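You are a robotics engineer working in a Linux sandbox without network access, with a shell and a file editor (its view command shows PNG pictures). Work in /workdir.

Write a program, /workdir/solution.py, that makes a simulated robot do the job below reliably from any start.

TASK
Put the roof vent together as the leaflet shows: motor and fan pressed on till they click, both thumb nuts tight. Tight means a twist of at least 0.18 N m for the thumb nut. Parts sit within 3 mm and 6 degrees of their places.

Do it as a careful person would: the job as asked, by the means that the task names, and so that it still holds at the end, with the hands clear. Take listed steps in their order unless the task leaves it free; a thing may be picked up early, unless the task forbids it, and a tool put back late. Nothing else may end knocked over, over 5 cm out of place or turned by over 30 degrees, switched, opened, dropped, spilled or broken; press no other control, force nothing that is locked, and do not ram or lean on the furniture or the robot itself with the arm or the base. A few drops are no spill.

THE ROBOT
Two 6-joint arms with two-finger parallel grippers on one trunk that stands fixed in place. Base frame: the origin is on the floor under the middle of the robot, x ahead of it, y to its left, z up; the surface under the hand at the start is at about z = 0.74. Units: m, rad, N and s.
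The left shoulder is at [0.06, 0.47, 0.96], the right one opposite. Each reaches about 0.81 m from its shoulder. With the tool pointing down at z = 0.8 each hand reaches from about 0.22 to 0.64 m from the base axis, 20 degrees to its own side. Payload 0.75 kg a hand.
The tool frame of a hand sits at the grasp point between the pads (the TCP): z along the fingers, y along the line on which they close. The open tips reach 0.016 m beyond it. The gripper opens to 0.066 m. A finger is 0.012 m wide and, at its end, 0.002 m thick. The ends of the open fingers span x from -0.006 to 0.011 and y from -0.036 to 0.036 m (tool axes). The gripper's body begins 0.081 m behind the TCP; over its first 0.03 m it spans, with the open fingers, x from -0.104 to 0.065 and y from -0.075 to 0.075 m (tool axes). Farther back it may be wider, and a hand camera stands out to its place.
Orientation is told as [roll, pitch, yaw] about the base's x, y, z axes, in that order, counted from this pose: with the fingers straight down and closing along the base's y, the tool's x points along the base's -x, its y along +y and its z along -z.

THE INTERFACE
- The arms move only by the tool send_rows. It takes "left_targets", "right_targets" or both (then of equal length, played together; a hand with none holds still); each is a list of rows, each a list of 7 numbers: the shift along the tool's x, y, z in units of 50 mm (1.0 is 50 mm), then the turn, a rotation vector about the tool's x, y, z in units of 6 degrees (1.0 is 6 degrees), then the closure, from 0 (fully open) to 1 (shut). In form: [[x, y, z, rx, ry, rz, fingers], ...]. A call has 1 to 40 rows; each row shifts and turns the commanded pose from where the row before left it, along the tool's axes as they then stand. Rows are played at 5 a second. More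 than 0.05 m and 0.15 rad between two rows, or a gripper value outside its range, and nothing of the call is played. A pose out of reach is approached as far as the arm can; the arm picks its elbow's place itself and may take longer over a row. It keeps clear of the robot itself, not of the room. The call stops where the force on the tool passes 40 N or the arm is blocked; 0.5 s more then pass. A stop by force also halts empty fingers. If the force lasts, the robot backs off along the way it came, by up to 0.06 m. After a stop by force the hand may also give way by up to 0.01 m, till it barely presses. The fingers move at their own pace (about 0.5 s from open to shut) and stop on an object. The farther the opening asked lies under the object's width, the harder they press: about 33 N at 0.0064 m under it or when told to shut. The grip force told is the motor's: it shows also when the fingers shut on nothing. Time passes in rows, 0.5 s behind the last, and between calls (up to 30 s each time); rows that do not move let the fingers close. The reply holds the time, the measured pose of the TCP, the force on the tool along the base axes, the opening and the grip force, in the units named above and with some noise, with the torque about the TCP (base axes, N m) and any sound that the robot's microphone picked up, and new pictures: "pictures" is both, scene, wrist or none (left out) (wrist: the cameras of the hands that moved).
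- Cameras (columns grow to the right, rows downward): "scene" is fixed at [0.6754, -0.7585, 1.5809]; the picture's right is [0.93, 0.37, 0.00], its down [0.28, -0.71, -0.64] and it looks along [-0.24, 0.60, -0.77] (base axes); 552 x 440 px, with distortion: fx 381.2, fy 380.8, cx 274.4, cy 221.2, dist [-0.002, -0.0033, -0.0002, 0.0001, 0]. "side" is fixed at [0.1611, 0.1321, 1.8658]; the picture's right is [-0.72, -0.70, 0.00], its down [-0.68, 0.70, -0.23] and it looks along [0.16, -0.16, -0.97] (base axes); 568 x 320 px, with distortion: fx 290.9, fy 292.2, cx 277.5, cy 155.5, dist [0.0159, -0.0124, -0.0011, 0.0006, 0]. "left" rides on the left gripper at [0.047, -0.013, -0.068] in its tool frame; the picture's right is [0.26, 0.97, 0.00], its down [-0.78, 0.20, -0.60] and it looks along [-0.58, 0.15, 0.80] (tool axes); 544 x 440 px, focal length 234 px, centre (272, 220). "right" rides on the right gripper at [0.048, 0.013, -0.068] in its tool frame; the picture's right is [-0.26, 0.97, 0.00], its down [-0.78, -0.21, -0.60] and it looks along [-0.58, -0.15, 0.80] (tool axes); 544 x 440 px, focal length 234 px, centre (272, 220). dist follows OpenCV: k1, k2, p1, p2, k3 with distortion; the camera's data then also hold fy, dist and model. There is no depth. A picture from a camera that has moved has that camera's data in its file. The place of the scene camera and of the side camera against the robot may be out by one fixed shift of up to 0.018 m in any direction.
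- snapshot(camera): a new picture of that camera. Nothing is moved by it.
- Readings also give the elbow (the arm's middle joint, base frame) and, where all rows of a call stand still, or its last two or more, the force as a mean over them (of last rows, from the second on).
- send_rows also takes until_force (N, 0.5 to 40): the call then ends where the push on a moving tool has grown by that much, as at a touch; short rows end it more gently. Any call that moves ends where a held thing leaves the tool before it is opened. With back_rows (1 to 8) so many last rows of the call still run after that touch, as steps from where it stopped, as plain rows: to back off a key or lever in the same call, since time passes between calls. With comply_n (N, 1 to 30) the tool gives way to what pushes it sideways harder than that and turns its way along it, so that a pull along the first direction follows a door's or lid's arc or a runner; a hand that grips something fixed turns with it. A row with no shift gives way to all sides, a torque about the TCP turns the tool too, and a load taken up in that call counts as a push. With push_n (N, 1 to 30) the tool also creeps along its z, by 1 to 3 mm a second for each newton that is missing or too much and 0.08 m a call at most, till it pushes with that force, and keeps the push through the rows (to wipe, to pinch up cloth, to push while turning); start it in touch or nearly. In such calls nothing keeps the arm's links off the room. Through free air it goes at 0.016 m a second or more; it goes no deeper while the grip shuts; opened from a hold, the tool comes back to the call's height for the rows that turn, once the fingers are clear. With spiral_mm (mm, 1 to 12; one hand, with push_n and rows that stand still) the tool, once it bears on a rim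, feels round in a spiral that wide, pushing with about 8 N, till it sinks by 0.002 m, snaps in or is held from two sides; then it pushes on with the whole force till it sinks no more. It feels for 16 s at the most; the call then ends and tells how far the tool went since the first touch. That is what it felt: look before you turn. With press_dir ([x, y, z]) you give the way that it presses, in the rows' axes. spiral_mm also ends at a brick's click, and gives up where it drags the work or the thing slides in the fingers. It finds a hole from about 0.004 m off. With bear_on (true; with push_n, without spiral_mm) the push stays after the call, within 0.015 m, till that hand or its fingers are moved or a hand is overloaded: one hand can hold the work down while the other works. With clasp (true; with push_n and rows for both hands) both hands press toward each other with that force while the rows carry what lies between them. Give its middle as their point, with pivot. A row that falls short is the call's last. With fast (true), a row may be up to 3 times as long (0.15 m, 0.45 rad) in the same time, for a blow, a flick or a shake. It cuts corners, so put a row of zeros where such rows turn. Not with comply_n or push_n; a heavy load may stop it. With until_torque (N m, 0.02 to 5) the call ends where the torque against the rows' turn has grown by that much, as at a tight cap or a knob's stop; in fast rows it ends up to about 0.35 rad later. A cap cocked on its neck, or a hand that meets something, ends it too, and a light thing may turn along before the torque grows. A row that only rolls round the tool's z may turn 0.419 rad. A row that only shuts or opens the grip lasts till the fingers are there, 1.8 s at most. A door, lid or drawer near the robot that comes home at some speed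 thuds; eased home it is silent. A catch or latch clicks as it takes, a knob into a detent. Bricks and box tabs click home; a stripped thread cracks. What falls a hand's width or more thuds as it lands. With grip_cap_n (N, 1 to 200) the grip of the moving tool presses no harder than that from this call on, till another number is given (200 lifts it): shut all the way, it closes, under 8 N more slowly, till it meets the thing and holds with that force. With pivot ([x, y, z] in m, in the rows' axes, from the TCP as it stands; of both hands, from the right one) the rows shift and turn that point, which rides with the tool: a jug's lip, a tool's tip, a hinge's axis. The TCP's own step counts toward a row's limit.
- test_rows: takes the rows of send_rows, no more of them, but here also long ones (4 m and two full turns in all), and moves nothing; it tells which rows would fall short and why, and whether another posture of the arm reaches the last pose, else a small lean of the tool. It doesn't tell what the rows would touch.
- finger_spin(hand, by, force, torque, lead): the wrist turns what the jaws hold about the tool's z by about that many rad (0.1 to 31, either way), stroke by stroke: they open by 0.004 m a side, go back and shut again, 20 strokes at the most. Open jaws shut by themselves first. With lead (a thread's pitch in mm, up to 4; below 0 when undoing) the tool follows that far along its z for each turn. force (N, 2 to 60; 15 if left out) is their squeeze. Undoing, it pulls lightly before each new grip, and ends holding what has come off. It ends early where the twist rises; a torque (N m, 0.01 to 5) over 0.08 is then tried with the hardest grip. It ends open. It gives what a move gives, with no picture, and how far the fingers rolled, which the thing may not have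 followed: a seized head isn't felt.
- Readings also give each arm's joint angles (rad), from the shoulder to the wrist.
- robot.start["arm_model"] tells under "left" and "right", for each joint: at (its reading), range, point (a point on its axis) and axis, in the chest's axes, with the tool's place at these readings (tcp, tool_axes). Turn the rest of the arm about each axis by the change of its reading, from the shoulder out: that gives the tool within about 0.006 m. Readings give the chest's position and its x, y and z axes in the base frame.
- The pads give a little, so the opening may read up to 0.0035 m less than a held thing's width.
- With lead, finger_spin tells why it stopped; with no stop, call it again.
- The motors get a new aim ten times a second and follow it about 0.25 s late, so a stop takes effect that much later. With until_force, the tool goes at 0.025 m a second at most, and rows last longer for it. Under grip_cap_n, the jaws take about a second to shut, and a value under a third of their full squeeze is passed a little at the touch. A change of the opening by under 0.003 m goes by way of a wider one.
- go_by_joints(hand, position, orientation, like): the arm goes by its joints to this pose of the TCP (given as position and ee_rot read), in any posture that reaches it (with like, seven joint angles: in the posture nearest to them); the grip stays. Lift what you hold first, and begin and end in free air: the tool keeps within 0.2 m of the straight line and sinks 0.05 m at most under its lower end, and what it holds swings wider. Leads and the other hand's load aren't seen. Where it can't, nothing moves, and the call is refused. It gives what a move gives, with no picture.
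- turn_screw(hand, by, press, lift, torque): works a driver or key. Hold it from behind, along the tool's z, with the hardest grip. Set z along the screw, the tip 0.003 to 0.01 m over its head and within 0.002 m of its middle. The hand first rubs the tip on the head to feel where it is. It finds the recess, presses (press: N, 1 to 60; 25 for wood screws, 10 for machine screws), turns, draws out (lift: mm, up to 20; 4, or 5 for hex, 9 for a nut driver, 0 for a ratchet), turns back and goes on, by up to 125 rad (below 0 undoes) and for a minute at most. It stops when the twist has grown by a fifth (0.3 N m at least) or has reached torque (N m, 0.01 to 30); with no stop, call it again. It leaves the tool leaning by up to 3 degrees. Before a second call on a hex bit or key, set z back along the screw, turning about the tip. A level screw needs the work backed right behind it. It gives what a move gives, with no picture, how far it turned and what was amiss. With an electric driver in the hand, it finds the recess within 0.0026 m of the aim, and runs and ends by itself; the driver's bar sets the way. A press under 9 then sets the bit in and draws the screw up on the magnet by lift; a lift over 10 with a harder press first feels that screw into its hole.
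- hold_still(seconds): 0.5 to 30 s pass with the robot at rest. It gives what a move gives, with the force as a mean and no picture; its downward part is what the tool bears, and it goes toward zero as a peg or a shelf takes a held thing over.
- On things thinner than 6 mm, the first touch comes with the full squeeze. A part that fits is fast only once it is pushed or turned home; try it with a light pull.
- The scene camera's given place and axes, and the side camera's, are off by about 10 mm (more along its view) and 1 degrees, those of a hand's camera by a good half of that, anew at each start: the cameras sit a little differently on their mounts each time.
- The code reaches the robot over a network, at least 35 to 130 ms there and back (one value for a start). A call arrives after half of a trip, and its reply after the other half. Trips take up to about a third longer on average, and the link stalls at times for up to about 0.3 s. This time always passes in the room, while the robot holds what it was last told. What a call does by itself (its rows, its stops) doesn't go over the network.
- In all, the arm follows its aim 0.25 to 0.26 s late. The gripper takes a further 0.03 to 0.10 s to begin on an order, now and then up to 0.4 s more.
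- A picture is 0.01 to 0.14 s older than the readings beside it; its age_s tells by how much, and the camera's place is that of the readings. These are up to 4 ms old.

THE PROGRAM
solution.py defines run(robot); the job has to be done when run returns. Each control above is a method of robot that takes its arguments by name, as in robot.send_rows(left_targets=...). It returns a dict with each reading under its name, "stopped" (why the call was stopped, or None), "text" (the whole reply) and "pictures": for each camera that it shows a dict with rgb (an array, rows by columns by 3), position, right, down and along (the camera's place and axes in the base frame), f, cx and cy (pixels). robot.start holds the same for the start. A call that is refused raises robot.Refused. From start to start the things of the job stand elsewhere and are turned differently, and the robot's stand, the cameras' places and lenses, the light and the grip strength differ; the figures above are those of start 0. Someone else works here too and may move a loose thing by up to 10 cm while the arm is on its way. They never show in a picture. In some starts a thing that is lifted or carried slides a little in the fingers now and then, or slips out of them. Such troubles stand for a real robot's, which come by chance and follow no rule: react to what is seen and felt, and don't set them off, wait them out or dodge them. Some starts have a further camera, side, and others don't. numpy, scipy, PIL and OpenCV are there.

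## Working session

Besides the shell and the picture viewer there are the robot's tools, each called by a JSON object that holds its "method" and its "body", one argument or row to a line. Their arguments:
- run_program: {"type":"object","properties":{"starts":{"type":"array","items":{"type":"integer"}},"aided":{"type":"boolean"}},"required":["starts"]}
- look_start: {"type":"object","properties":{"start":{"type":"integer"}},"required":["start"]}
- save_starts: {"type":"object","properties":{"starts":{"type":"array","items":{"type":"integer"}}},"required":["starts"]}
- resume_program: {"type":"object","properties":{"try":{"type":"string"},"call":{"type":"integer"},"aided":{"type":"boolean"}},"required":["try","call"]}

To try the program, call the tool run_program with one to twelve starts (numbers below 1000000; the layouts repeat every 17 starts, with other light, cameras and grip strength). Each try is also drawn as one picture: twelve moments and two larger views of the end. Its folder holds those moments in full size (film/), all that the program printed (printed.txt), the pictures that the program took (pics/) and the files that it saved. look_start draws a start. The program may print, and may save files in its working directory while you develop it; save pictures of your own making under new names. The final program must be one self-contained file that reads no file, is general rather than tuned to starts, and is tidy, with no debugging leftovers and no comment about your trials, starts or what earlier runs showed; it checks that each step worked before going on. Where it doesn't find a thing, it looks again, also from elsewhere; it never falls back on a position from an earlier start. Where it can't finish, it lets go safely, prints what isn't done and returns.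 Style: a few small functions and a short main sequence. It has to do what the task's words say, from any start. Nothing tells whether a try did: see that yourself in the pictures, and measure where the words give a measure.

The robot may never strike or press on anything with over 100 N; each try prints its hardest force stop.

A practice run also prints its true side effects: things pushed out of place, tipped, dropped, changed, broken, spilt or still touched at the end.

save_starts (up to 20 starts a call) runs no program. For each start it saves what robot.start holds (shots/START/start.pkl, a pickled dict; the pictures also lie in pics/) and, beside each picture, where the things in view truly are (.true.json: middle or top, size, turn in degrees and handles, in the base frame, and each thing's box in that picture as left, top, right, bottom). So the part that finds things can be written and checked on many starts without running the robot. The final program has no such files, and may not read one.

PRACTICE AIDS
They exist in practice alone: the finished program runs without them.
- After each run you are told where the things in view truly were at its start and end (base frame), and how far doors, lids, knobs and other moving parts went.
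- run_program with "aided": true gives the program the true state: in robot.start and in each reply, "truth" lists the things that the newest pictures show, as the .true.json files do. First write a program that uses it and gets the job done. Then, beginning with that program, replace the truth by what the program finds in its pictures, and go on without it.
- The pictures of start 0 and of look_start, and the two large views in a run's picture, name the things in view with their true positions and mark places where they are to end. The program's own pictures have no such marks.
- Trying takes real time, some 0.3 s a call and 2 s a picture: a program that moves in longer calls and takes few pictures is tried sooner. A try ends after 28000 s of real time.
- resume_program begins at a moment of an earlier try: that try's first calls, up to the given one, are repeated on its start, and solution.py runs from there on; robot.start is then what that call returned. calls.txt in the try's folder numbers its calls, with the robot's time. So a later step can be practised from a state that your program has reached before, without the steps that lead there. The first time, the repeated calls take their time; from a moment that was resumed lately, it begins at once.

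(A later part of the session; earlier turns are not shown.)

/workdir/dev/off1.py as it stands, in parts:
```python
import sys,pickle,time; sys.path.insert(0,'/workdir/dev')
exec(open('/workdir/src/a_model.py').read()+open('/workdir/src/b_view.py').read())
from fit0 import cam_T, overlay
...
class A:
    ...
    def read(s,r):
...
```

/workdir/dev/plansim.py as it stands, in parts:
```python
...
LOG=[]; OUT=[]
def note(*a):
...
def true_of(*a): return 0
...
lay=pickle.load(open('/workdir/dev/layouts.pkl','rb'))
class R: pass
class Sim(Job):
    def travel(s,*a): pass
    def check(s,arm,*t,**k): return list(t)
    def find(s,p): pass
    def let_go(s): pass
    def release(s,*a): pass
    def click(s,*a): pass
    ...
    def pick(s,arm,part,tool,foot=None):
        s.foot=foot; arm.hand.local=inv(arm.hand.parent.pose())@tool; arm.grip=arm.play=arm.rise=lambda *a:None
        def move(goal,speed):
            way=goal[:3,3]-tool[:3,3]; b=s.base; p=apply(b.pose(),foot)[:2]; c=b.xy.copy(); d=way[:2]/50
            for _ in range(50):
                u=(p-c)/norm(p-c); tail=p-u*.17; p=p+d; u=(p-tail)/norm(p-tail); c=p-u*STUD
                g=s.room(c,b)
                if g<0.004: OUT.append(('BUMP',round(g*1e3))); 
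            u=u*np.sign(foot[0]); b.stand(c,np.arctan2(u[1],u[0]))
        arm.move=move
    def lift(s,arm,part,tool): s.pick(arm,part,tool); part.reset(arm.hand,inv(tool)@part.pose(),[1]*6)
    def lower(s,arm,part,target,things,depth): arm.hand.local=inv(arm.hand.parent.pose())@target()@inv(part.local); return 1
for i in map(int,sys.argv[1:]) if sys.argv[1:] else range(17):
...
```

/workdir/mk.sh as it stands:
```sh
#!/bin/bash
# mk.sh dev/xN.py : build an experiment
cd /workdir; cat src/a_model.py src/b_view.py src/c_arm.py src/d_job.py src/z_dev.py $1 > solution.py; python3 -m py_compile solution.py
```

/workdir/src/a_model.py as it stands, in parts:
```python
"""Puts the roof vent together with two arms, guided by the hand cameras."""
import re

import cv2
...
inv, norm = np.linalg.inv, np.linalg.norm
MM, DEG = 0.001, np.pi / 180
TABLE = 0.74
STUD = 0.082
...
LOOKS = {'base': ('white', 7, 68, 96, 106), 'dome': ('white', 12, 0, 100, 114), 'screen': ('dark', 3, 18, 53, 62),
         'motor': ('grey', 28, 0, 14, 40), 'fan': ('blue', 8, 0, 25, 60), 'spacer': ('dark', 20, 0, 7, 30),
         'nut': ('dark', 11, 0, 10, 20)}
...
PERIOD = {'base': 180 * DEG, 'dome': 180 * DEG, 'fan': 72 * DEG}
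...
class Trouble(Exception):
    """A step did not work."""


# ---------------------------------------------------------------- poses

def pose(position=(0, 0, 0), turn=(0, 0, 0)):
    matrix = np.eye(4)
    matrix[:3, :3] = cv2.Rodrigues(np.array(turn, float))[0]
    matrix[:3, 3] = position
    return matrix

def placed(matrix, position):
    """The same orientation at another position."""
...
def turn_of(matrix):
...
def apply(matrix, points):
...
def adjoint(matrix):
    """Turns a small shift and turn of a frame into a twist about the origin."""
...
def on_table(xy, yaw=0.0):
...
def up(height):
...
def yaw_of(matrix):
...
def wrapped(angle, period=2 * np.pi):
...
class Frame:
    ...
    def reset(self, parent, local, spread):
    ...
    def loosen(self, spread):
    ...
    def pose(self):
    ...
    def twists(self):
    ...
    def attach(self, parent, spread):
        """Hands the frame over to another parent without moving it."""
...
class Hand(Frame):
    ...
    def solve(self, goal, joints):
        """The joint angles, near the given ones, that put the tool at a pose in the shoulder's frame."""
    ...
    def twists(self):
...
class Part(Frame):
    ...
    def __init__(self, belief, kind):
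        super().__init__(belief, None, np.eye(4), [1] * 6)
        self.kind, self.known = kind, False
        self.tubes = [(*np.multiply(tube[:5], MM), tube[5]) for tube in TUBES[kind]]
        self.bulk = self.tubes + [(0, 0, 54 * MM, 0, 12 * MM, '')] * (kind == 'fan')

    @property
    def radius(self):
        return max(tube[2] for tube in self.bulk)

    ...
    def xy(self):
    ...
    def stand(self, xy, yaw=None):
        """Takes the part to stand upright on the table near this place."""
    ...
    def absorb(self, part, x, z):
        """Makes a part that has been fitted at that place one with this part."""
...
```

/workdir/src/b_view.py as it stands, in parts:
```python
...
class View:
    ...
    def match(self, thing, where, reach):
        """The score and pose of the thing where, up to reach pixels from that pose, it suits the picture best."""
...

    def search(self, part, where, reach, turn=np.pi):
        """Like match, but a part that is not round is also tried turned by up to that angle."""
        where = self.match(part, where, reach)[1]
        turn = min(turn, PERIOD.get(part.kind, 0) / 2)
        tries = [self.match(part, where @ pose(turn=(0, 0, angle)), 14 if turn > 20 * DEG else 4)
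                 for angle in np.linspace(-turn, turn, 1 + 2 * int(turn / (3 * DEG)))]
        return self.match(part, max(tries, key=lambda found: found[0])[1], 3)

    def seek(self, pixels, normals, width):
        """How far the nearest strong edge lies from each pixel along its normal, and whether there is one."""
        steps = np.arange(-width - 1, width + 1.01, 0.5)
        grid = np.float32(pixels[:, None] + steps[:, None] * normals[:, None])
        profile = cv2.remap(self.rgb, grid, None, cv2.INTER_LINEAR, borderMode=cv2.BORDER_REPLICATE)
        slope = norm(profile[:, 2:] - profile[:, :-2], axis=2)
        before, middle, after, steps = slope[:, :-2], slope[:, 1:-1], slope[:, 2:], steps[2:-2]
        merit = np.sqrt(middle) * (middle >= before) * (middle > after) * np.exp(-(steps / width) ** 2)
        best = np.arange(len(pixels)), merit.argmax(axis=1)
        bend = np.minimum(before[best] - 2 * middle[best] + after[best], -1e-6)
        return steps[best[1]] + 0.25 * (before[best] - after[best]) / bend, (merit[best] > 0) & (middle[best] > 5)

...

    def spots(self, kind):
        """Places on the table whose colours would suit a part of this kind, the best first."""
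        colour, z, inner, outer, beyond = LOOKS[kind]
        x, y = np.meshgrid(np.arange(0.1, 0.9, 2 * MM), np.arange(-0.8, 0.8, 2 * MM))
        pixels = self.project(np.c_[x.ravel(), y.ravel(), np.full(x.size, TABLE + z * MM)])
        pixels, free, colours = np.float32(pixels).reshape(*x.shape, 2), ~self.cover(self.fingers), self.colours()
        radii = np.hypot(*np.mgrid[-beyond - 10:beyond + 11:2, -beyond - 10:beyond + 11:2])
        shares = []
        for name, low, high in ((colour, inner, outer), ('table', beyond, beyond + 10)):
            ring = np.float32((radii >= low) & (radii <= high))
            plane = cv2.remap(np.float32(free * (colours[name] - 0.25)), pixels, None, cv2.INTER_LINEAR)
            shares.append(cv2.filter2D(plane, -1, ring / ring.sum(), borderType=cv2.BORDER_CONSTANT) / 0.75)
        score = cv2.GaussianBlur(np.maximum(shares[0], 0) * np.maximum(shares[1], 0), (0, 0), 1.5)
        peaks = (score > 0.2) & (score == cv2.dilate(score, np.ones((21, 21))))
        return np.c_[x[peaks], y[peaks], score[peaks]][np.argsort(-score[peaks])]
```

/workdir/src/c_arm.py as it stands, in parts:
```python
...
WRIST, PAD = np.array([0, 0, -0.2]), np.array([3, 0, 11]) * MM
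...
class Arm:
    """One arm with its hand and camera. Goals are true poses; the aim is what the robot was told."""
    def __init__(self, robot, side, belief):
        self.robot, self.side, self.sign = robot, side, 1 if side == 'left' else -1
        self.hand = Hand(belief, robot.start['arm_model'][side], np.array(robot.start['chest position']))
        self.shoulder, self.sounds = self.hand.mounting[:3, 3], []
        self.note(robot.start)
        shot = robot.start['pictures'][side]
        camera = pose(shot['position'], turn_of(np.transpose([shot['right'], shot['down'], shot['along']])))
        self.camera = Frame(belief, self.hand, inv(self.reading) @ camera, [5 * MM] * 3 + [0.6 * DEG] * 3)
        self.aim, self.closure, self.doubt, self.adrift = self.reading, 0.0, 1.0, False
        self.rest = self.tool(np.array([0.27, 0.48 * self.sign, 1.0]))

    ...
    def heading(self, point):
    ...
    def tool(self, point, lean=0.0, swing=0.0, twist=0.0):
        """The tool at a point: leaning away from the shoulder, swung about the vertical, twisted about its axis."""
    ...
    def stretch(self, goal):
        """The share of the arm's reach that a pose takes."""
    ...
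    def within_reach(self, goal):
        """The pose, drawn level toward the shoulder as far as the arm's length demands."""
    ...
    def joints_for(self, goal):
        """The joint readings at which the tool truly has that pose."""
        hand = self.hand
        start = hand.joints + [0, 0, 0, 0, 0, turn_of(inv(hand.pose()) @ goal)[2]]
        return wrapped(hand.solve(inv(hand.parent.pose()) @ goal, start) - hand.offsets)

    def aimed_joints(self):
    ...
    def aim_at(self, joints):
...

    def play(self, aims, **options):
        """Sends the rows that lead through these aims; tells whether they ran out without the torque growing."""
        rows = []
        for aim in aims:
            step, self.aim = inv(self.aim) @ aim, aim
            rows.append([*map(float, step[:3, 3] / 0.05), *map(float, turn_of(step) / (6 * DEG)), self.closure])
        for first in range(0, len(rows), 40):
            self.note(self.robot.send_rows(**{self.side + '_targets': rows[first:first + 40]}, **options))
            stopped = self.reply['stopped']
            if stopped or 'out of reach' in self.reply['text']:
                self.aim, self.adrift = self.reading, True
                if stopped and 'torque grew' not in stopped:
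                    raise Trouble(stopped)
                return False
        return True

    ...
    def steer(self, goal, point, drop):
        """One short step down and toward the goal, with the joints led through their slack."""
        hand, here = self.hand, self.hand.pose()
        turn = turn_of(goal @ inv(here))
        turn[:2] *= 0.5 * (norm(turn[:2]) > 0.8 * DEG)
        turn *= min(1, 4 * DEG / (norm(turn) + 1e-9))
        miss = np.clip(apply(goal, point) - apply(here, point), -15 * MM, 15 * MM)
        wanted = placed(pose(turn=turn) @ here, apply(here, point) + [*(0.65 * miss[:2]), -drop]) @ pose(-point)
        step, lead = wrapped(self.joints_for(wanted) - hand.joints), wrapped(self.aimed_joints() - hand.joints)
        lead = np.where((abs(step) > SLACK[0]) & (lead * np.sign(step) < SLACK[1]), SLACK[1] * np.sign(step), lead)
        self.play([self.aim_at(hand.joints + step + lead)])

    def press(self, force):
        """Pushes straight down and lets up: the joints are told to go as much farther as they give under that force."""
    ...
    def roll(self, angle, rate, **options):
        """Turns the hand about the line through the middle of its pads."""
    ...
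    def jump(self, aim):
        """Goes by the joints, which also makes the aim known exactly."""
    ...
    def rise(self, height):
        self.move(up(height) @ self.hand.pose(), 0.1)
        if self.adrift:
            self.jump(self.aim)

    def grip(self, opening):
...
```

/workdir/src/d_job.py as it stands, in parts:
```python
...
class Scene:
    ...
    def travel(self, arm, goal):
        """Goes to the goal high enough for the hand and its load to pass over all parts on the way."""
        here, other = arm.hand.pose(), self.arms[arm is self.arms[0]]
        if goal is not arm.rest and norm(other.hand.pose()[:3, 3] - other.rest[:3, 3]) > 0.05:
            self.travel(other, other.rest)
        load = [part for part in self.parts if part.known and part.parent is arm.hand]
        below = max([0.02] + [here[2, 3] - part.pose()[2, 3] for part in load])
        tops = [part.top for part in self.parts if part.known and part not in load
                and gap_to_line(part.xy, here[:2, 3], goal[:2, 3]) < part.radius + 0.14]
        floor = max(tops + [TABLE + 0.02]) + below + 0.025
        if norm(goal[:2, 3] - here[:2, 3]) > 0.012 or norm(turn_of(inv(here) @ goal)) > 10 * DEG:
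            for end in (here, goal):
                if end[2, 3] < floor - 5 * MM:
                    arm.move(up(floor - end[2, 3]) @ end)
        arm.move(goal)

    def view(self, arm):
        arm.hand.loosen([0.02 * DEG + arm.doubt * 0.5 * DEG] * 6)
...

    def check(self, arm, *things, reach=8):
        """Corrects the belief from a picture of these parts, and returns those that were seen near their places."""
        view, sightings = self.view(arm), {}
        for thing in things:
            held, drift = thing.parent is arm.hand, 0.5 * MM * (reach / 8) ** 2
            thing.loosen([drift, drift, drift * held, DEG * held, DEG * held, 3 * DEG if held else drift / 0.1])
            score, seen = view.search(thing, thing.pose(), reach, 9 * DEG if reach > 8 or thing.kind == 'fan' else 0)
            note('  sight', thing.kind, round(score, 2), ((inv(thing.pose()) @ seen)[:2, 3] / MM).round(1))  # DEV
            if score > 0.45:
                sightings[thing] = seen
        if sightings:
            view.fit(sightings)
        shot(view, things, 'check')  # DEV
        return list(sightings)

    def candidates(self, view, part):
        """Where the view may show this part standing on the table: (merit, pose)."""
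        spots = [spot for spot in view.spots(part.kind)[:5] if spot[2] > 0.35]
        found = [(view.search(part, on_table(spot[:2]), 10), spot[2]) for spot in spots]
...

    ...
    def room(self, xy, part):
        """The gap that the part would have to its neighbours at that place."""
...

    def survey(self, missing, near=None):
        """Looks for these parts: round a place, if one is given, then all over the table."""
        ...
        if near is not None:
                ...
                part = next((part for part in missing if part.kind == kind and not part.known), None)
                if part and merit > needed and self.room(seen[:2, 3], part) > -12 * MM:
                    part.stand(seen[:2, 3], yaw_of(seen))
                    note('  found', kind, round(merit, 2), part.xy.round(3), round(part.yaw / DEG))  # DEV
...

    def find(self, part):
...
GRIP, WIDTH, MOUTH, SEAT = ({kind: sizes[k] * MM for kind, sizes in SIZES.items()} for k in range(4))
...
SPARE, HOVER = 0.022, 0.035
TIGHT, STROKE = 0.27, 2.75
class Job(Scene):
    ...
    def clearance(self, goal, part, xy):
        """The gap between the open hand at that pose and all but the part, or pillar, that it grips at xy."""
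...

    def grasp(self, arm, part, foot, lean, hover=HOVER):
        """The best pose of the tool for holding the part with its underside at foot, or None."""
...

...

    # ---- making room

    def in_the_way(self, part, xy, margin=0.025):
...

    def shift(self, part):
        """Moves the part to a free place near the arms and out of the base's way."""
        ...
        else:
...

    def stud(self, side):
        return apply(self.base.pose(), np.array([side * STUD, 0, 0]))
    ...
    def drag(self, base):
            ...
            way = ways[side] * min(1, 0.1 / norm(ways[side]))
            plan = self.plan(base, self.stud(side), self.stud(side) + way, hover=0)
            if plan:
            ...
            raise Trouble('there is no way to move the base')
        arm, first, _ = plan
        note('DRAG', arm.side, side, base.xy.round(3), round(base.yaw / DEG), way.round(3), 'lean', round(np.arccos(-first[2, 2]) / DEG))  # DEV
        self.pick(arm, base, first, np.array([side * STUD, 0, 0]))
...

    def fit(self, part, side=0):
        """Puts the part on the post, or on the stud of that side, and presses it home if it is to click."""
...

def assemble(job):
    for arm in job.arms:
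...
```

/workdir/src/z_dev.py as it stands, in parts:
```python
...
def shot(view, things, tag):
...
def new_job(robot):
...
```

View /workdir/view/m.png

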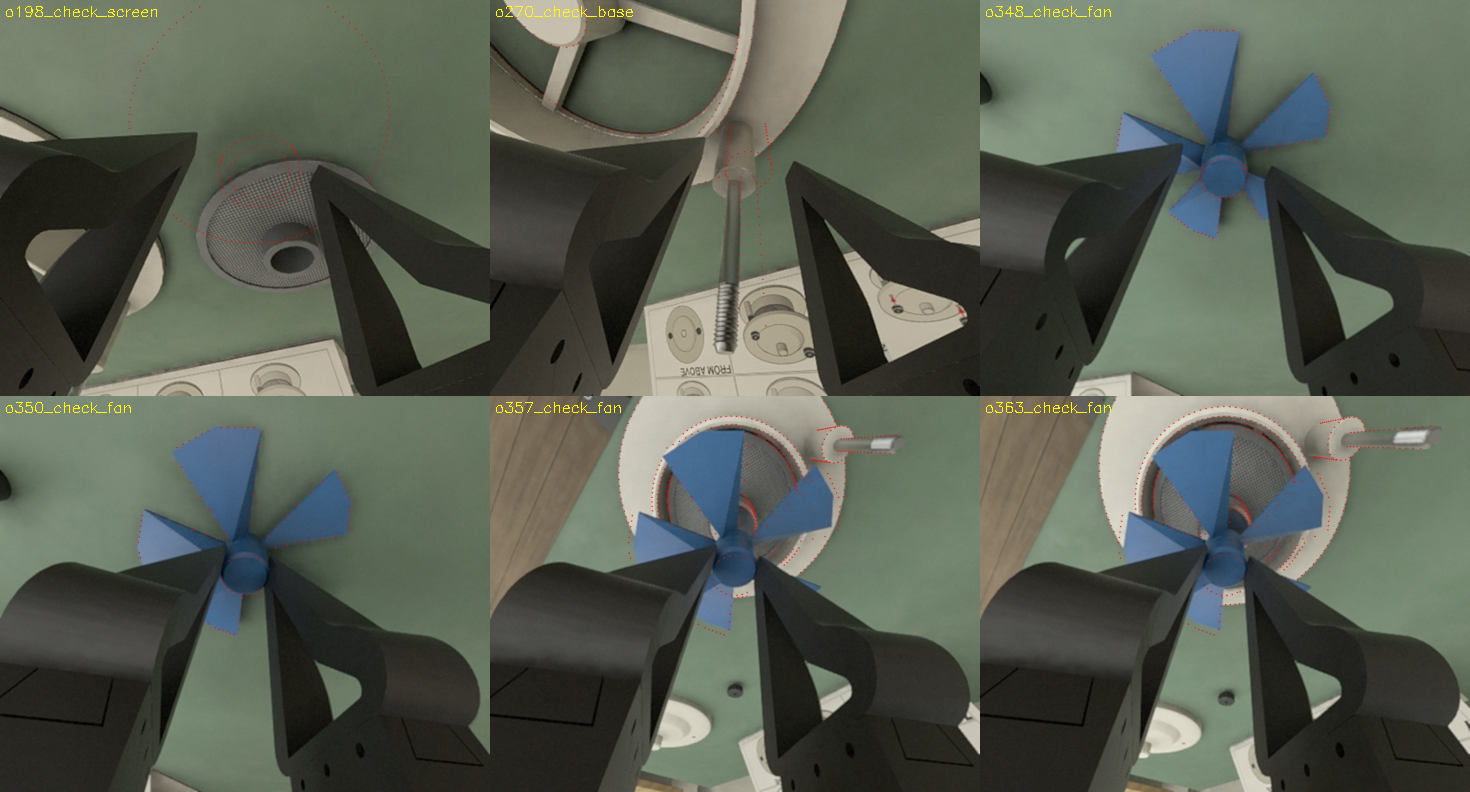

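```bash
cd /workdir; cat > dev/scores.py <<'EOF'
import sys,re,glob,collections,numpy as np
S=collections.defaultdict(list)
for d in sorted(glob.glob('runs/%s_*'%sys.argv[1])):
    ctx='';held=''
    for l in open(d+'/notes.txt'):
        w=l.split()
        if len(w)<2: continue
        if w[1] in('FIT','SHIFT','DRAG'): ctx=w[1][0]+(w[2][:3] if w[1]!='DRAG' else ''); held=''
        if w[1]=='width': held='H'
        if w[1]=='depth': held='H'
        if w[1]=='stroke': ctx='T';held=''
        if w[1]=='sight': S[(w[2],held,ctx if w[2]=='base' else '')].append(float(w[3]))
for k in sorted(S): print(*k,len(S[k]),np.percentile(S[k],[0,5,25,50,90]).round(2))
EOF
python3 dev/scores.py 028; cat > dev/x15.py <<'EOF'
def main(robot):
    job = new_job(robot); arm = job.arms[1]; arm.jump(arm.rest)
    for p, lean in (((.228, .1, .765), 12), ((.26, .1, .765), 12), ((.228, .1, .80), 12), ((.228, -.2, .765), 0), ((.2, -.2, .765), 0), ((.18, -.2, .765), 0), ((.5, .1, .765), 0)):
        step = inv(arm.aim) @ arm.tool(np.array(p), lean * DEG); t = time.time()
        r = robot._r.test_rows(right_targets=[[*map(float, step[:3, 3] / .05), *map(float, turn_of(step) / (6 * DEG)), 0.3]])
        print(p, {k: v for k, v in r.items() if k != 'truth'}, round(time.time() - t, 1))
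EOF
./mk.sh dev/x15.py
```

```text
base  D 45 [0.62 0.65 0.79 0.81 0.83]
base  Fdom 6 [0.79 0.79 0.79 0.8  0.82]
base  Ffan 4 [0.76 0.76 0.77 0.78 0.79]
base  Fmot 4 [0.75 0.75 0.76 0.78 0.79]
base  Fnut 9 [0.73 0.75 0.78 0.79 0.8 ]
base  Fscr 4 [0.74 0.75 0.77 0.79 0.82]
base  Fspa 8 [0.74 0.74 0.76 0.8  0.82]
base H Fdom 3 [0.42 0.42 0.44 0.45 0.45]
base H Ffan 25 [0.36 0.36 0.5  0.75 0.79]
base H Fmot 16 [0.74 0.76 0.77 0.78 0.82]
base H Fnut 21 [0.72 0.74 0.76 0.76 0.81]
base H Fscr 16 [0.66 0.69 0.72 0.76 0.83]
base H Fspa 32 [0.72 0.74 0.77 0.8  0.82]
dome   30 [0.56 0.58 0.75 0.77 0.81]
dome H  57 [0.44 0.59 0.64 0.67 0.74]
fan   20 [0.68 0.69 0.71 0.75 0.81]
fan H  33 [0.42 0.44 0.57 0.72 0.75]
motor   30 [0.52 0.56 0.63 0.68 0.75]
motor H  34 [0.63 0.67 0.69 0.71 0.77]
nut   134 [0.43 0.61 0.66 0.68 0.73]
nut H  52 [0.56 0.59 0.61 0.62 0.68]
screen   30 [0.24 0.25 0.74 0.77 0.82]
screen H  29 [0.56 0.6  0.68 0.7  0.75]
spacer   60 [0.67 0.69 0.71 0.72 0.75]
spacer H  68 [0.53 0.56 0.6  0.64 0.67]
```

{"method": "run_program", "body": {
  "starts": [14],
  "aided": true
}}

```text
start 14: the program ran to its end; ended at 3 s after 8 calls; force stops 0; side effects: none; picture: runs/029_start14/film.png
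truly, at the start (base frame, m): vent base middle [0.474, 0.048, 0.794], turned -93.0 degrees; fly screen middle [0.484, 0.297, 0.749], turned -110.0 degrees; vent dome middle [0.465, -0.242, 0.765], turned -80.0 degrees; spacer middle [0.405, 0.196, 0.76], turned -86.0 degrees; spacer middle [0.316, -0.26, 0.76], turned 153.0 degrees; fan motor middle [0.291, -0.101, 0.76], turned 55.0 degrees; fan middle [0.361, 0.457, 0.753], turned 22.0 degrees; thumb nut middle [0.225, 0.1, 0.747], turned 134.0 degrees; thumb nut middle [0.333, -0.01, 0.747], turned 80.0 degrees
truly, at the end (base frame, m): vent base middle [0.474, 0.048, 0.794], turned -93.0 degrees; fly screen middle [0.484, 0.297, 0.749], turned -110.0 degrees; vent dome middle [0.465, -0.242, 0.765], turned -80.0 degrees; spacer middle [0.405, 0.196, 0.76], turned -86.0 degrees; spacer middle [0.316, -0.26, 0.76], turned 153.0 degrees; fan motor middle [0.291, -0.101, 0.76], turned 55.0 degrees; fan middle [0.361, 0.457, 0.753], turned 22.0 degrees; thumb nut middle [0.225, 0.1, 0.747], turned 134.0 degrees; thumb nut middle [0.333, -0.01, 0.747], turned 80.0 degrees
o clear posture reaches the last pose from here)", 'pictures': {}} 0.2
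(0.26, 0.1, 0.765) {'stopped': None, 'text': 'every row is in reach', 'every row is in reach': '', 'pictures': {}} 0.1
(0.228, 0.1, 0.8) {'stopped': None, 'text': "right hand would fall short: row 1 (row 1: the arm would meet the robot's body; short by 0.053 m and 0.122 rad; no clear posture reaches the last pose from here; it does with the tool turned by [0.07, 0.244, 0.052] rad about the base axes)", 'right hand would fall short': "row 1 (row 1: the arm would meet the robot's body; short by 0.053 m and 0.122 rad; no clear posture reaches the last pose from here; it does with the tool turned by [0.07, 0.244, 0.052] rad about the base axes)", 'pictures': {}} 0.1
(0.228, -0.2, 0.765) {'stopped': None, 'text': "right hand would fall short: row 1 (row 1: the arm would meet the robot's body; short by 0.055 m and 0.157 rad; no clear posture reaches the last pose from here; it does with the tool turned by [-0.122, 0.506, 0.0] rad about the base axes)", 'right hand would fall short': "row 1 (row 1: the arm would meet the robot's body; short by 0.055 m and 0.157 rad; no clear posture reaches the last pose from here; it does with the tool turned by [-0.122, 0.506, 0.0] rad about the base axes)", 'pictures': {}} 0.1
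(0.2, -0.2, 0.765) {'stopped': None, 'text': "right hand would fall short: row 1 (row 1: the arm would meet the robot's body; short by 0.099 m and 0.297 rad; no clear posture reaches the last pose from here)", 'right hand would fall short': "row 1 (row 1: the arm would meet the robot's body; short by 0.099 m and 0.297 rad; no clear posture reaches the last pose from here)", 'pictures': {}} 0.1
(0.18, -0.2, 0.765) {'stopped': None, 'text': "right hand would fall short: row 1 (row 1: the arm would meet the robot's body; short by 0.128 m and 0.401 rad; no clear posture reaches the last pose from here)", 'right hand would fall short': "row 1 (row 1: the arm would meet the robot's body; short by 0.128 m and 0.401 rad; no clear posture reaches the last pose from here)", 'pictures': {}} 0.1
(0.5, 0.1, 0.765) {'stopped': None, 'text': 'right hand would fall short: row 1 (row 1: joint 2 at its end (1 is at the shoulder); short by 0.131 m and 0.192 rad; no clear posture reaches the last pose from here)', 'right hand would fall short': 'row 1 (row 1: joint 2 at its end (1 is at the shoulder); short by 0.131 m and 0.192 rad; no clear posture reaches the last pose from here)', 'pictures': {}} 0.1
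```

```bash
cd /workdir; cat > dev/x15.py <<'EOF'
def main(robot):
    job = new_job(robot); arm = job.arms[1]
    for a in job.arms: a.jump(a.rest)
    def ok(goal):
        rows = []; a = arm.aim
        for g in (placed(goal, np.array([.36, -.25, .9])), goal):
            step = inv(a) @ g; a = g; rows.append([*map(float, step[:3, 3] / .05), *map(float, turn_of(step) / (6 * DEG)), 0.3])
        return 'body' not in robot._r.test_rows(right_targets=rows)['text']
    for y, z, lean in ((-.2, .765, 0), (-.4, .765, 0), (0, .765, 0), (0, .856, 0), (-.2, .856, 0), (0, .95, 0), (-.2, .765, 20), (-.2, .765, -15), (.1, .765, 20)):
        out = []
        for yaw in (-90, -45, 0, 45, 90, 135, 180):
            lo, hi = .14, .34
            for _ in range(6):
                x = (lo + hi) / 2; p = np.array([x, y, z])
                if ok(arm.tool(p, lean * DEG, yaw * DEG - arm.heading(p))): hi = x
                else: lo = x
            out.append(round(hi * 1000))
        note(y, z, lean, out)
EOF
./mk.sh dev/x15.py
```

```text
(no output)
```

{"method": "run_program", "body": {
  "starts": [7,14],
  "aided": true
}}

```text
start 7: the program ran to its end; ended at 19 s after 380 calls; force stops 0; side effects: none; picture: runs/030_start7/film.png
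truly, at the start (base frame, m): vent base middle [0.412, -0.005, 0.794], turned 93.0 degrees; fly screen middle [0.458, 0.279, 0.749], turned -171.0 degrees; vent dome middle [0.425, -0.25, 0.765], turned 97.0 degrees; spacer middle [0.552, 0.025, 0.76], turned 143.0 degrees; spacer middle [0.28, 0.043, 0.76], turned -25.0 degrees; fan motor middle [0.325, 0.177, 0.76], turned -152.0 degrees; fan middle [0.303, 0.366, 0.753], turned 143.0 degrees; thumb nut middle [0.318, -0.408, 0.747], turned -33.0 degrees; thumb nut middle [0.224, -0.214, 0.747], turned 95.0 degrees
truly, at the end (base frame, m): vent base middle [0.412, -0.005, 0.794], turned 93.0 degrees; fly screen middle [0.458, 0.279, 0.749], turned -171.0 degrees; vent dome middle [0.425, -0.25, 0.765], turned 97.0 degrees; spacer middle [0.552, 0.025, 0.76], turned 143.0 degrees; spacer middle [0.28, 0.043, 0.76], turned -25.0 degrees; fan motor middle [0.325, 0.177, 0.76], turned -152.0 degrees; fan middle [0.303, 0.366, 0.753], turned 143.0 degrees; thumb nut middle [0.318, -0.408, 0.747], turned -33.0 degrees; thumb nut middle [0.224, -0.214, 0.747], turned 95.0 degrees

start 14: the program ran to its end; ended at 40 s after 380 calls; force stops 0; side effects: none; picture: runs/030_start14/film.png
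truly, at the start (base frame, m): vent base middle [0.474, 0.048, 0.794], turned -93.0 degrees; fly screen middle [0.484, 0.297, 0.749], turned -110.0 degrees; vent dome middle [0.465, -0.242, 0.765], turned -80.0 degrees; spacer middle [0.405, 0.196, 0.76], turned -86.0 degrees; spacer middle [0.316, -0.26, 0.76], turned 153.0 degrees; fan motor middle [0.291, -0.101, 0.76], turned 55.0 degrees; fan middle [0.361, 0.457, 0.753], turned 22.0 degrees; thumb nut middle [0.225, 0.1, 0.747], turned 134.0 degrees; thumb nut middle [0.333, -0.01, 0.747], turned 80.0 degrees
truly, at the end (base frame, m): vent base middle [0.474, 0.048, 0.794], turned -93.0 degrees; fly screen middle [0.484, 0.297, 0.749], turned -110.0 degrees; vent dome middle [0.465, -0.242, 0.765], turned -80.0 degrees; spacer middle [0.405, 0.196, 0.76], turned -86.0 degrees; spacer middle [0.316, -0.26, 0.76], turned 153.0 degrees; fan motor middle [0.291, -0.101, 0.76], turned 55.0 degrees; fan middle [0.361, 0.457, 0.753], turned 22.0 degrees; thumb nut middle [0.225, 0.1, 0.747], turned 134.0 degrees; thumb nut middle [0.333, -0.01, 0.747], turned 80.0 degrees
```

```bash
cd /workdir; cat runs/030_start7/notes.txt runs/030_start14/notes.txt | cut -c1-100
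```

```text
#2 -0.2 0.765 0 [237, 237, 231, 237, 240, 237, 143]
#2 -0.4 0.765 0 [243, 240, 234, 240, 240, 240, 143]
#2 0 0.765 0 [240, 240, 206, 240, 240, 240, 143]
#2 0 0.856 0 [143, 143, 143, 143, 143, 143, 143]
#2 -0.2 0.856 0 [143, 143, 143, 143, 143, 143, 143]
#2 0 0.95 0 [143, 143, 143, 143, 143, 143, 143]
#2 -0.2 0.765 20 [252, 259, 268, 259, 252, 224, 143]
#2 -0.2 0.765 -15 [252, 231, 190, 231, 252, 278, 143]
#2 0.1 0.765 20 [212, 240, 268, 259, 256, 228, 143]
#2 -0.2 0.765 0 [237, 237, 228, 237, 237, 237, 143]
#2 -0.4 0.765 0 [243, 240, 234, 240, 240, 237, 143]
#2 0 0.765 0 [240, 240, 206, 240, 240, 240, 143]
#2 0 0.856 0 [143, 143, 143, 143, 143, 143, 143]
#2 -0.2 0.856 0 [143, 143, 143, 143, 143, 143, 143]
#2 0 0.95 0 [143, 143, 143, 143, 143, 143, 143]
#2 -0.2 0.765 20 [252, 259, 265, 259, 252, 224, 143]
#2 -0.2 0.765 -15 [252, 228, 190, 231, 252, 274, 143]
#2 0.1 0.765 20 [212, 240, 265, 259, 256, 224, 143]
```

```bash
cd /workdir; grep -c 'out of reach' runs/028_*/notes.txt; grep -h 'out of reach' runs/028_start{0,3,5}/notes.txt | cut -c1-200 | head -5
python3 - <<'EOF'
def sub(s,a,b):
    assert s.count(a)==1,(s.count(a),a); return s.replace(a,b)
p='/workdir/src/a_model.py'; s=open(p).read()
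s=sub(s,'''    """A step did not work."""
''','''    """A step did not work."""


class Lost(Trouble):
    """A part is not where it was."""

    def __init__(self, part):
        super().__init__('the %s is not where it was' % part.kind)
        self.part = part
''')
s=sub(s,"self.kind, self.known = kind, False","self.kind, self.known, self.looks = kind, False, LOOKS[kind]")
s=sub(s,'''        self.bulk = self.tubes

''','''        self.bulk = self.tubes
        if part.radius > self.looks[4] * MM - 5 * MM:
            self.looks = (part.looks[0], part.looks[1] + z / MM, *part.looks[2:])

''')
open(p,'w').write(s)

p='/workdir/src/b_view.py'; s=open(p).read()
s=sub(s,s[s.index('    def search('):s.index('    def seek(')],'''    def search(self, part, where, reach, turn=np.pi):
        """Like match, but a part that is not round is also tried turned by up to that angle."""
        where, turn = self.match(part, where, reach)[1], min(turn, PERIOD.get(part.kind, 0) / 2)
        for limit, step, reach in ((turn * (turn > 10 * DEG), 3 * DEG, 14), (min(turn, 10 * DEG), DEG, 2)):
            angles = sorted(np.linspace(-limit, limit, 1 + 2 * round(limit / step)), key=abs)
            tries = [self.match(part, where @ pose(turn=(0, 0, angle)), reach if limit else 2) for angle in angles]
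            score, where = max(tries, key=lambda found: found[0])
        return score, where

    def search_hand(self, part):
        """Like search, for a part that may have slid or tilted between the fingers."""
        hand, where = part.parent.pose(), part.pose()
        tries = [self.match(part, up(-slide) @ hand @ pose(PAD, (0, tilt, 0)) @ pose(-PAD) @ part.local, 10)
                 for slide in np.arange(-3, 10, 3) * MM for tilt in np.arange(-9, 10, 3) * DEG]
        kept, moved = self.search(part, where, 6, 10 * DEG), max(tries, key=lambda found: found[0])[1]
        moved = self.search(part, moved, 2, 10 * DEG)
        return moved if moved[0] > kept[0] + 0.04 else kept

''')
s=sub(s,'''    def spots(self, kind):
        """Places on the table whose colours would suit a part of this kind, the best first."""
        colour, z, inner, outer, beyond = LOOKS[kind]''','''    def spots(self, part):
        """Places on the table whose colours would suit the part, the best first."""
        colour, z, inner, outer, beyond = part.looks''')
open(p,'w').write(s)

p='/workdir/src/c_arm.py'; s=open(p).read()
s=sub(s,"        self.note(robot.start)\n","        self.spin = np.sign(self.hand.axes[5] @ self.hand.tool[:3, 2])\n        self.note(robot.start)\n")
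s=sub(s,"turn_of(inv(hand.pose()) @ goal)[2]]","self.spin * turn_of(inv(hand.pose()) @ goal)[2]]")
s=sub(s,s[s.index('    def play('):s.index('    def move(')],'''    def rows(self, aims):
        steps = [inv(before) @ after for before, after in zip([self.aim] + aims, aims)]
        return [[*map(float, step[:3, 3] / 0.05), *map(float, turn_of(step) / (6 * DEG)), self.closure] for step in steps]

    def can_take(self, goal):
        """Whether the arm gets down to that pose with its wrist bent and clear of the robot's body."""
        joints = self.joints_for(pose((-8 * MM, 0, -5 * MM)) @ goal)
        if joints[4] < 0.2 or abs(joints[3]) > 1.5 or abs(joints[5]) > 2.9:
            return False
        aims = [self.aim_at(self.joints_for(self.within_reach(up(0.15) @ goal))), self.aim_at(joints)]
        return 'body' not in self.robot.test_rows(**{self.side + '_targets': self.rows(aims)})['text']

    def play(self, aims, **options):
        """Sends the rows that lead through these aims; tells whether they ran out without the torque growing."""
        for first in range(0, len(aims), 40):
            batch = aims[first:first + 40]
            self.note(self.robot.send_rows(**{self.side + '_targets': self.rows(batch)}, **options))
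            self.aim, stopped = batch[-1], self.reply['stopped']
            if stopped or 'out of reach' in self.reply['text']:
                self.aim, self.adrift = self.reading, True
                if 'torque grew' not in str(stopped):
                    raise Trouble(stopped or 'a pose is out of reach')
                return False
        return True

''')
s=sub(s,s[s.index("        turn *= min(1, 4 * DEG"):s.index("        lead = np.where(")],'''        at = apply(here, point)
        miss = np.clip(apply(goal, point) - at, -15 * MM, 15 * MM)
        wanted = np.r_[0.65 * miss[:2], -drop, 0.1 * np.clip(turn, -2.5 * DEG, 2.5 * DEG)]
        moves = np.diag([1, 1, 1, 0.1, 0.1, 0.1]) @ adjoint(pose(-at)) @ hand.twists()
        step = np.linalg.solve(moves.T @ moves + 1.5e-4 * np.eye(6), moves.T @ wanted)
        lead = wrapped(self.aimed_joints() - hand.joints)
''')
s=sub(s,'''        self.move(up(height) @ self.hand.pose(), 0.1)
''','''        """Goes straight up, at first in short steps that keep the hand from swerving."""
        start = self.hand.pose()
        for _ in range(10):
            if self.hand.pose()[2, 3] < start[2, 3] + 0.018:
                self.steer(start, PAD, -5 * MM)
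        self.move(up(height) @ start, 0.1)
''')
open(p,'w').write(s)

p='/workdir/src/d_job.py'; s=open(p).read()
s=sub(s,"        arm.move(goal)\n\n    def view","        arm.move(goal, speed)\n\n    def view")
s=sub(s,"arm.move(up(floor - end[2, 3]) @ end)","arm.move(up(floor - end[2, 3]) @ end, speed)")
s=sub(s,"        floor = max(tops + [TABLE + 0.02]) + below + 0.025\n","        floor, speed = max(tops + [TABLE + 0.02]) + below + 0.025, 0.12 if load else 0.2\n")
s=sub(s,s[s.index('    def check('):s.index('    def candidates(')],'''    def check(self, arm, *things, reach=10):
        """Corrects the belief from a picture of these parts; those that stand have to be near their places."""
        view, sightings = self.view(arm), {}
        for thing in things:
            held = thing.parent is arm.hand
            score, seen = view.search_hand(thing) if held else view.search(thing, thing.pose(), reach, 10 * DEG)
            change = inv(thing.pose()) @ seen
            note('  sight', thing.kind, round(score, 2), (change[:3, 3] / MM).round(1), (turn_of(change) / DEG).round())  # DEV
            if score > 0.48:
                usual = [0.5 * MM] * 3 + [DEG] * 3 if held else [0.5 * MM, 0.5 * MM, 0, 0, 0, 0.3 * DEG]
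                thing.loosen(np.maximum(usual, np.abs(np.r_[change[:3, 3], turn_of(change)])))
                sightings[thing] = seen
            elif not held:
                shot(view, things, 'lost')  # DEV
                raise Lost(thing)
        if sightings:
            view.fit(sightings)
        shot(view, things, 'check')  # DEV

''')
s=sub(s,"view.spots(part.kind)","view.spots(part)")
s=sub(s,'''                if part and merit > needed and self.room(seen[:2, 3], part) > -12 * MM:
                    part.stand(seen[:2, 3], yaw_of(seen))''','''                if part and merit > needed and self.is_free(seen[:2, 3], part):
                    part.stand(seen[:2, 3], part.yaw + wrapped(yaw_of(seen) - part.yaw, PERIOD.get(kind, DEG)))''')
s=sub(s,'''    def survey(''','''    def is_free(self, xy, part):
        """Whether no other part on the table takes up that place."""
        return all(norm(other.xy - xy) > max(0.85 * (other.radius + part.radius), 0.024)
                   for other in self.parts if other.known and other.parent is None and other is not part)

    def survey(''')
s=sub(s,s[s.index('    def grasp('):s.index('    # ---- making room')],'''    def grasps(self, arm, part, foot, lean, hover=HOVER):
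        """The poses of the tool for holding the part with its underside at foot, those with most room first."""
        point = foot + [0, 0, GRIP[part.kind] + 4 * MM * abs(np.sin(lean))]
        goals = [arm.tool(point, lean, swing) @ pose(-PAD) for swing in sorted(np.arange(-90, 91, 15) * DEG, key=abs)]
        goals = [goal for goal in goals if max(arm.stretch(goal), arm.stretch(up(hover) @ goal)) <= 1]
        gaps = [min(self.clearance(goal, part, foot[:2]), 12 * MM) for goal in goals]
        return [goals[k] for k in np.argsort(np.negative(gaps), kind='stable') if gaps[k] > 3 * MM]

    def plan(self, part, start, ends, hover=HOVER, most=44, turn=None):
        """An arm that can hold the part at the start and at one of the ends with one lean, as little as may be.

        With turn, the part is to be turned by that much or half a turn more. Returns the arm, its poses and the end."""
        for lean in sorted(np.arange(-20, most + 1, 4) * DEG, key=lambda lean: abs(lean - DEG)):
            for arm in sorted(self.arms, key=lambda arm: norm(start + ends[0] - 2 * arm.shoulder)):
                firsts = self.grasps(arm, part, start, lean)
                for end in ends if firsts else ():
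                    for last in self.grasps(arm, part, end, lean, hover):
                        suited = [first for first in firsts
                                  if turn is None or abs(wrapped(yaw_of(last @ inv(first)) - turn, np.pi)) < 8 * DEG]
                        while suited and not arm.can_take(suited[0]):
                            firsts = [first for first in firsts if first is not suited[0]]
                            suited.pop(0)
                        if suited and arm.can_take(last):
                            return arm, suited[0], last, end
        return None

    def descend(self, arm, goal, point, things, depth=0.0):
        """Lowers that point of the tool in short steps, guided by pictures, to the goal and as much deeper.

        Returns how far below the goal it was when it got there or met something."""
        looks, pushes, heard = [0.04, 0.022, 0.011], [], len(arm.sounds)
        for _ in range(70):
            height = (apply(arm.hand.pose(), point) - apply(goal(), point))[2]
            pushes.append(arm.push)
            note('   down', ((apply(goal(), point) - apply(arm.hand.pose(), point)) / MM).round(1), (turn_of(goal() @ inv(arm.hand.pose())) / DEG).round(1), arm.reply[arm.side + '_force'])  # DEV
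            if height + depth < 1.5 * MM or arm.push > np.median(pushes[:9]) + 5.5 or arm.sounds[heard:]:
                break
            if looks and height < looks[0]:
                looks.pop(0)
                self.check(arm, *things)
            arm.steer(goal(), point, min(3 * MM, height + depth))
        return -height

    def pick(self, arm, part, tool, foot=np.zeros(3)):
        """Grips the part, or the pillar at that place of it, with the tool turned as in that pose."""
        def goal():
            return placed(tool, apply(part.pose(), foot) + offset)

        offset = tool[:3, 3] - apply(part.pose(), foot)
        arm.closure = 1 - (WIDTH[part.kind] + SPARE) / 0.066
        self.travel(arm, up(0.06) @ goal())
        self.check(arm, part, reach=25)
        arm.move(up(HOVER) @ goal())
        self.descend(arm, goal, PAD, [part])
        self.check(arm, part)
        miss = apply(inv(arm.hand.pose()) @ goal(), PAD) - PAD
        if (np.abs(miss) > [3.5 * MM, 6 * MM, 4.5 * MM]).any():
            raise Trouble('the hand did not get round the ' + part.kind)
        arm.grip(0)
        note('  width', arm.hand.opening, 'miss', (miss / MM).round(1))  # DEV
        if abs(arm.hand.opening - WIDTH[part.kind]) > 2.5 * MM:
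            raise Trouble('the hand missed the ' + part.kind)

    def lift(self, arm, part, tool):
        """Picks the part up from the table and looks how it lies in the hand."""
        self.pick(arm, part, tool)
        self.origin = part.pose()
        part.attach(arm.hand, [1 * MM] * 3 + [2 * DEG] * 3)
        self.check(arm, part)
        arm.rise(0.035)
        note('  held', (part.local[:3, 3] / MM).round(1), (part.local[:2, 2] / DEG).round(1))  # DEV

    def release(self, arm, part):
        arm.play([up(4 * MM) @ arm.aim])
        arm.grip(WIDTH[part.kind] + SPARE)
        arm.rise(0.045)

    def lower(self, arm, part, target, others, depth):
        """Brings the held part over its target and lowers it; returns how deep it got."""
        def goal():
            return target() @ inv(part.local)

        self.travel(arm, up(HOVER + 0.015) @ goal())
        self.check(arm, part, *others)
        arm.move(up(HOVER) @ goal())
        return self.descend(arm, goal, part.local[:3, 3], [part, *others], depth)

    def put_down(self, arm, part, place):
        self.lower(arm, part, lambda: place, [], 8 * MM)
        part.stand(part.xy)
        self.release(arm, part)

    def attempt(self, step, part, *args):
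        """Does a step with a part; after trouble it lets go, finds the part anew and tries again."""
        for tries_left in range(5, -1, -1):
            try:
                return step(part, *args)
            except Trouble as trouble:
                note('TROUBLE', step.__name__, part.kind, trouble); print('trouble at', len(LOG), step.__name__, part.kind, str(trouble)[:70])  # DEV
                self.let_go()
                if not tries_left:
                    raise
                lost = trouble.part if isinstance(trouble, Lost) else part
                self.find(lost.parent or lost)

    def let_go(self):
        """Puts back what is held, opens the hands and takes them up, clear of the parts."""
        for arm in self.arms:
            for part in [part for part in self.parts if part.known and part.parent is arm.hand]:
                with contextlib.suppress(Trouble):
                    if arm.hand.opening > WIDTH[part.kind] / 2:
                        self.put_down(arm, part, self.origin)
                part.stand(part.xy)
            if arm.closure == 1:
                arm.grip(arm.hand.opening + SPARE)
            with contextlib.suppress(Trouble):
                if arm.hand.pose()[2, 3] < TABLE + 0.2:
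                    arm.rise(0.06)

''')
s=sub(s,s[s.index('    def shift('):s.index('    def stud(')],'''    def shift(self, part, suits=lambda foot: True):
        """Moves the part to a free place near the arms and out of the base's way."""
        spots = [np.array([x, y]) for x in np.arange(0.29, 0.5, 0.02) for y in np.arange(-0.44, 0.45, 0.02)]
        spots = [xy for xy in spots if xy[0] - part.radius > 0.265 and self.room(xy, part) > 0.03
                 and not self.in_the_way(part, xy, 0.07) and suits(np.r_[xy, TABLE])]
        spots.sort(key=lambda xy: norm(xy - part.xy) + xy[0] - 5 * min(self.room(xy, part), 0.06))
        plan = spots and self.plan(part, part.pose()[:3, 3], [np.r_[xy, TABLE] for xy in spots[:30]])
        if not plan:
            raise Trouble('there is no way to move the ' + part.kind)
        arm, first, last, end = plan
        note('SHIFT', part.kind, part.xy.round(3), end[:2].round(2), arm.side, 'lean', round(np.arcsin(-first[2, 0]) / DEG))  # DEV
        self.lift(arm, part, first)
        self.put_down(arm, part, on_table(end[:2], yaw_of(last @ part.local)))

''')
s=sub(s,"self.stud(side), self.stud(side) + way, hover=0)","self.stud(side), [self.stud(side) + way], hover=0)")
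s=sub(s,"        arm, first, _ = plan\n","        arm, first, *_ = plan\n")
s=sub(s,"arm.side, side, base.xy.round(3), round(base.yaw / DEG), way.round(3), 'lean', round(np.arccos(-first[2, 2]) / DEG))","arm.side, side, base.xy.round(3), round(base.yaw / DEG), way.round(3), 'lean', round(np.arcsin(-first[2, 0]) / DEG))")
s=sub(s,s[s.index('    def fit('):s.index('def assemble(')],'''    def plan_fit(self, part, side):
        """Like plan, for the way to the part's seat; if there is none, the part is first moved to a better place."""
        def suits(foot):
            return any(0.42 < norm(foot - arm.shoulder) < 0.6 and arm.sign * self.stud(side)[1] > -0.03 for arm in self.arms)

        mouth, seat = MOUTH[part.kind], SEAT[part.kind]
        for _ in range(3):
            plan = self.plan(part, part.pose()[:3, 3], [self.stud(side) + [0, 0, seat]], mouth - seat + HOVER, 24,
                             self.base.yaw - part.yaw if part.kind == 'dome' else None)
            if plan:
                return plan
            self.shift(part, suits if _ else lambda foot: norm(foot[:2] - self.base.xy) < 0.3 + part.radius)
        raise Trouble('the %s cannot be brought to its place' % part.kind)

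    def fit(self, part, side=0):
        """Puts the part on the post, or on the stud of that side, and presses it home if it is to click."""
        base, kind = self.base, part.kind
        mouth, seat = MOUTH[kind], SEAT[kind]
        arm, first, last, _ = self.plan_fit(part, side)
        local = inv(first) @ part.pose()
        yaw = yaw_of(inv(base.pose()) @ last @ local)
        yaw -= wrapped(yaw, np.pi) * (kind == 'dome')
        note('FIT', kind, side, arm.side, 'lean', round(np.arcsin(-first[2, 0]) / DEG))  # DEV
        self.travel(arm, base.pose() @ pose((side * STUD, 0, mouth + 0.02), (0, 0, yaw)) @ inv(local))
        self.check(arm, base, reach=25)
        self.lift(arm, part, first)
        arm.sounds.clear()
        for count in range(10):
            aside = 0.6 * MM * np.sqrt(count) * np.array([np.cos(2.4 * count), np.sin(2.4 * count)])
            place = pose((side * STUD + aside[0], aside[1], mouth), (0, 0, yaw))
            depth = self.lower(arm, part, lambda: base.pose() @ place, [base] * (kind != 'dome'), mouth - seat + 4 * MM)
            note('  depth', round(depth / MM, 1), 'of', round((mouth - seat) / MM), [t for t in true_of(self.robot, kind) if t[0][2] > .755], true_of(self.robot, 'base'))  # DEV
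            if 'snap' in arm.sounds or depth > 0.5 * min(mouth - seat, 0.025):
                break
            arm.rise(0.03)
        else:
            raise Trouble('the %s would not go on' % kind)
        part.reset(base, pose((side * STUD, 0, seat), (0, 0, yaw_of(inv(base.pose()) @ part.pose()))),
                   [MM] * 3 + [0.5 * DEG] * 3)
        if kind in ('motor', 'fan'):
            self.click(arm, part)
        self.release(arm, part)
        if kind != 'nut':
            base.absorb(part, side * STUD, seat)

    def click(self, arm, part):
        """Presses the held part, harder each time, until it clicks."""
        for force in range(4, 33, 4):
            if arm.sounds[-1:] == ['snap']:
                return
            arm.press(force)
        raise Trouble('the %s did not click' % part.kind)

    def tighten(self, nut):
        """Runs the nut down stroke by stroke until it holds against the twist asked, also from a fresh grip."""
        arm = min(self.arms, key=lambda arm: norm(nut.pose()[:3, 3] - arm.shoulder))
        free, held = [], 0
        for _ in range(16):
            tool = arm.tool(nut.pose()[:3, 3] + [0, 0, GRIP['nut']])
            tool = tool @ pose(turn=(0, 0, -STROKE - arm.spin * arm.joints_for(tool)[5])) @ pose(-PAD)
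            nut.loosen([0, 0, MM, 0, 0, 0])
            self.pick(arm, nut, tool)
            held = held + 1 if self.stroke(arm, free) else 0
            note('  stroke', held, round(np.median(free), 3), (nut.local[:3, 3] / MM).round(1), true_of(self.robot, 'nut'), true_of(self.robot, 'base'))  # DEV
            self.release(arm, nut)
            self.check(arm, self.base, reach=25)
            if held == 2:
                return
        raise Trouble('a nut did not get tight')

    def stroke(self, arm, free):
        """Turns the held nut as far as the wrist goes; tells whether it got tight. free collects the idle twist."""
        careful = strained = 0
        while arm.spin * arm.hand.joints[5] < STROKE - 0.1 and abs(arm.hand.opening - WIDTH['nut']) < 2.5 * MM:
            if careful:
                arm.roll(3 * DEG, 0.06)
                careful -= 1
            elif arm.roll(min(0.7, STROKE - arm.spin * arm.hand.joints[5]), 0.07, until_torque=0.15):
                free.append(arm.twist)
            else:
                careful = 8
            note('   roll', round(arm.hand.joints[5] / DEG), round(arm.twist, 2), arm.hand.opening, arm.reply[arm.side + '_force'])  # DEV
            if free and arm.twist > np.median(free) + 0.1:
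                careful, strained = 4, strained + 1
            if free and arm.twist > np.median(free) + TIGHT or strained > 14:
                return True
        return False


''')
open(p,'w').write(s)
p='/workdir/src/a_model.py'; s=open(p).read(); s=sub(s,'import re\n','import contextlib\nimport re\n'); open(p,'w').write(s)
p='/workdir/dev/plansim.py'; s=open(p).read()
s=sub(s,"class R: pass","""class R:
    def test_rows(s,**k): return dict(text='')
_ct=Arm.can_take
def ct(s,g):
    b=apply(g,np.array([0,0,-.1])); return _ct(s,g) and (g[2,3]>.83 or b[0]>(.24 if abs(g[0,0])<.9 else .228)+.008)
Arm.can_take=ct""")
s=sub(s,"arm.hand.local=inv(arm.hand.parent.pose())@tool; ","arm.hand.local=inv(arm.hand.parent.pose())@tool; arm.hand.joints=arm.joints_for(tool); ")
s=sub(s,"@target()@inv(part.local); return 1","@target()@inv(part.local); arm.hand.joints=arm.joints_for(arm.hand.pose()); return 1")
s=sub(s,"def release(s,*a): pass","def release(s,arm,p): arm.hand.local=inv(arm.hand.parent.pose())@arm.rest; arm.hand.joints=arm.hand.solve(arm.hand.local,arm.hand.zero)")
open(p,'w').write(s)
EOF
python3 dev/plansim.py 2>&1 | cut -c1-300
```

```text
runs/028_start0/notes.txt:0
runs/028_start14/notes.txt:293
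runs/028_start3/notes.txt:0
runs/028_start5/notes.txt:0
Traceback (most recent call last):
  File "/workdir/dev/plansim.py", line 42, in <module>
    try: job.bring_base(); OUT.append(('@',job.base.xy.round(2),round(job.base.yaw/DEG))); build(job)
                                                                                           ~~~~~^^^^^
  File "<string>", line 1060, in build
  File "<string>", line 862, in attempt
  File "<string>", line 982, in fit
TypeError: 'int' object is not iterable
```

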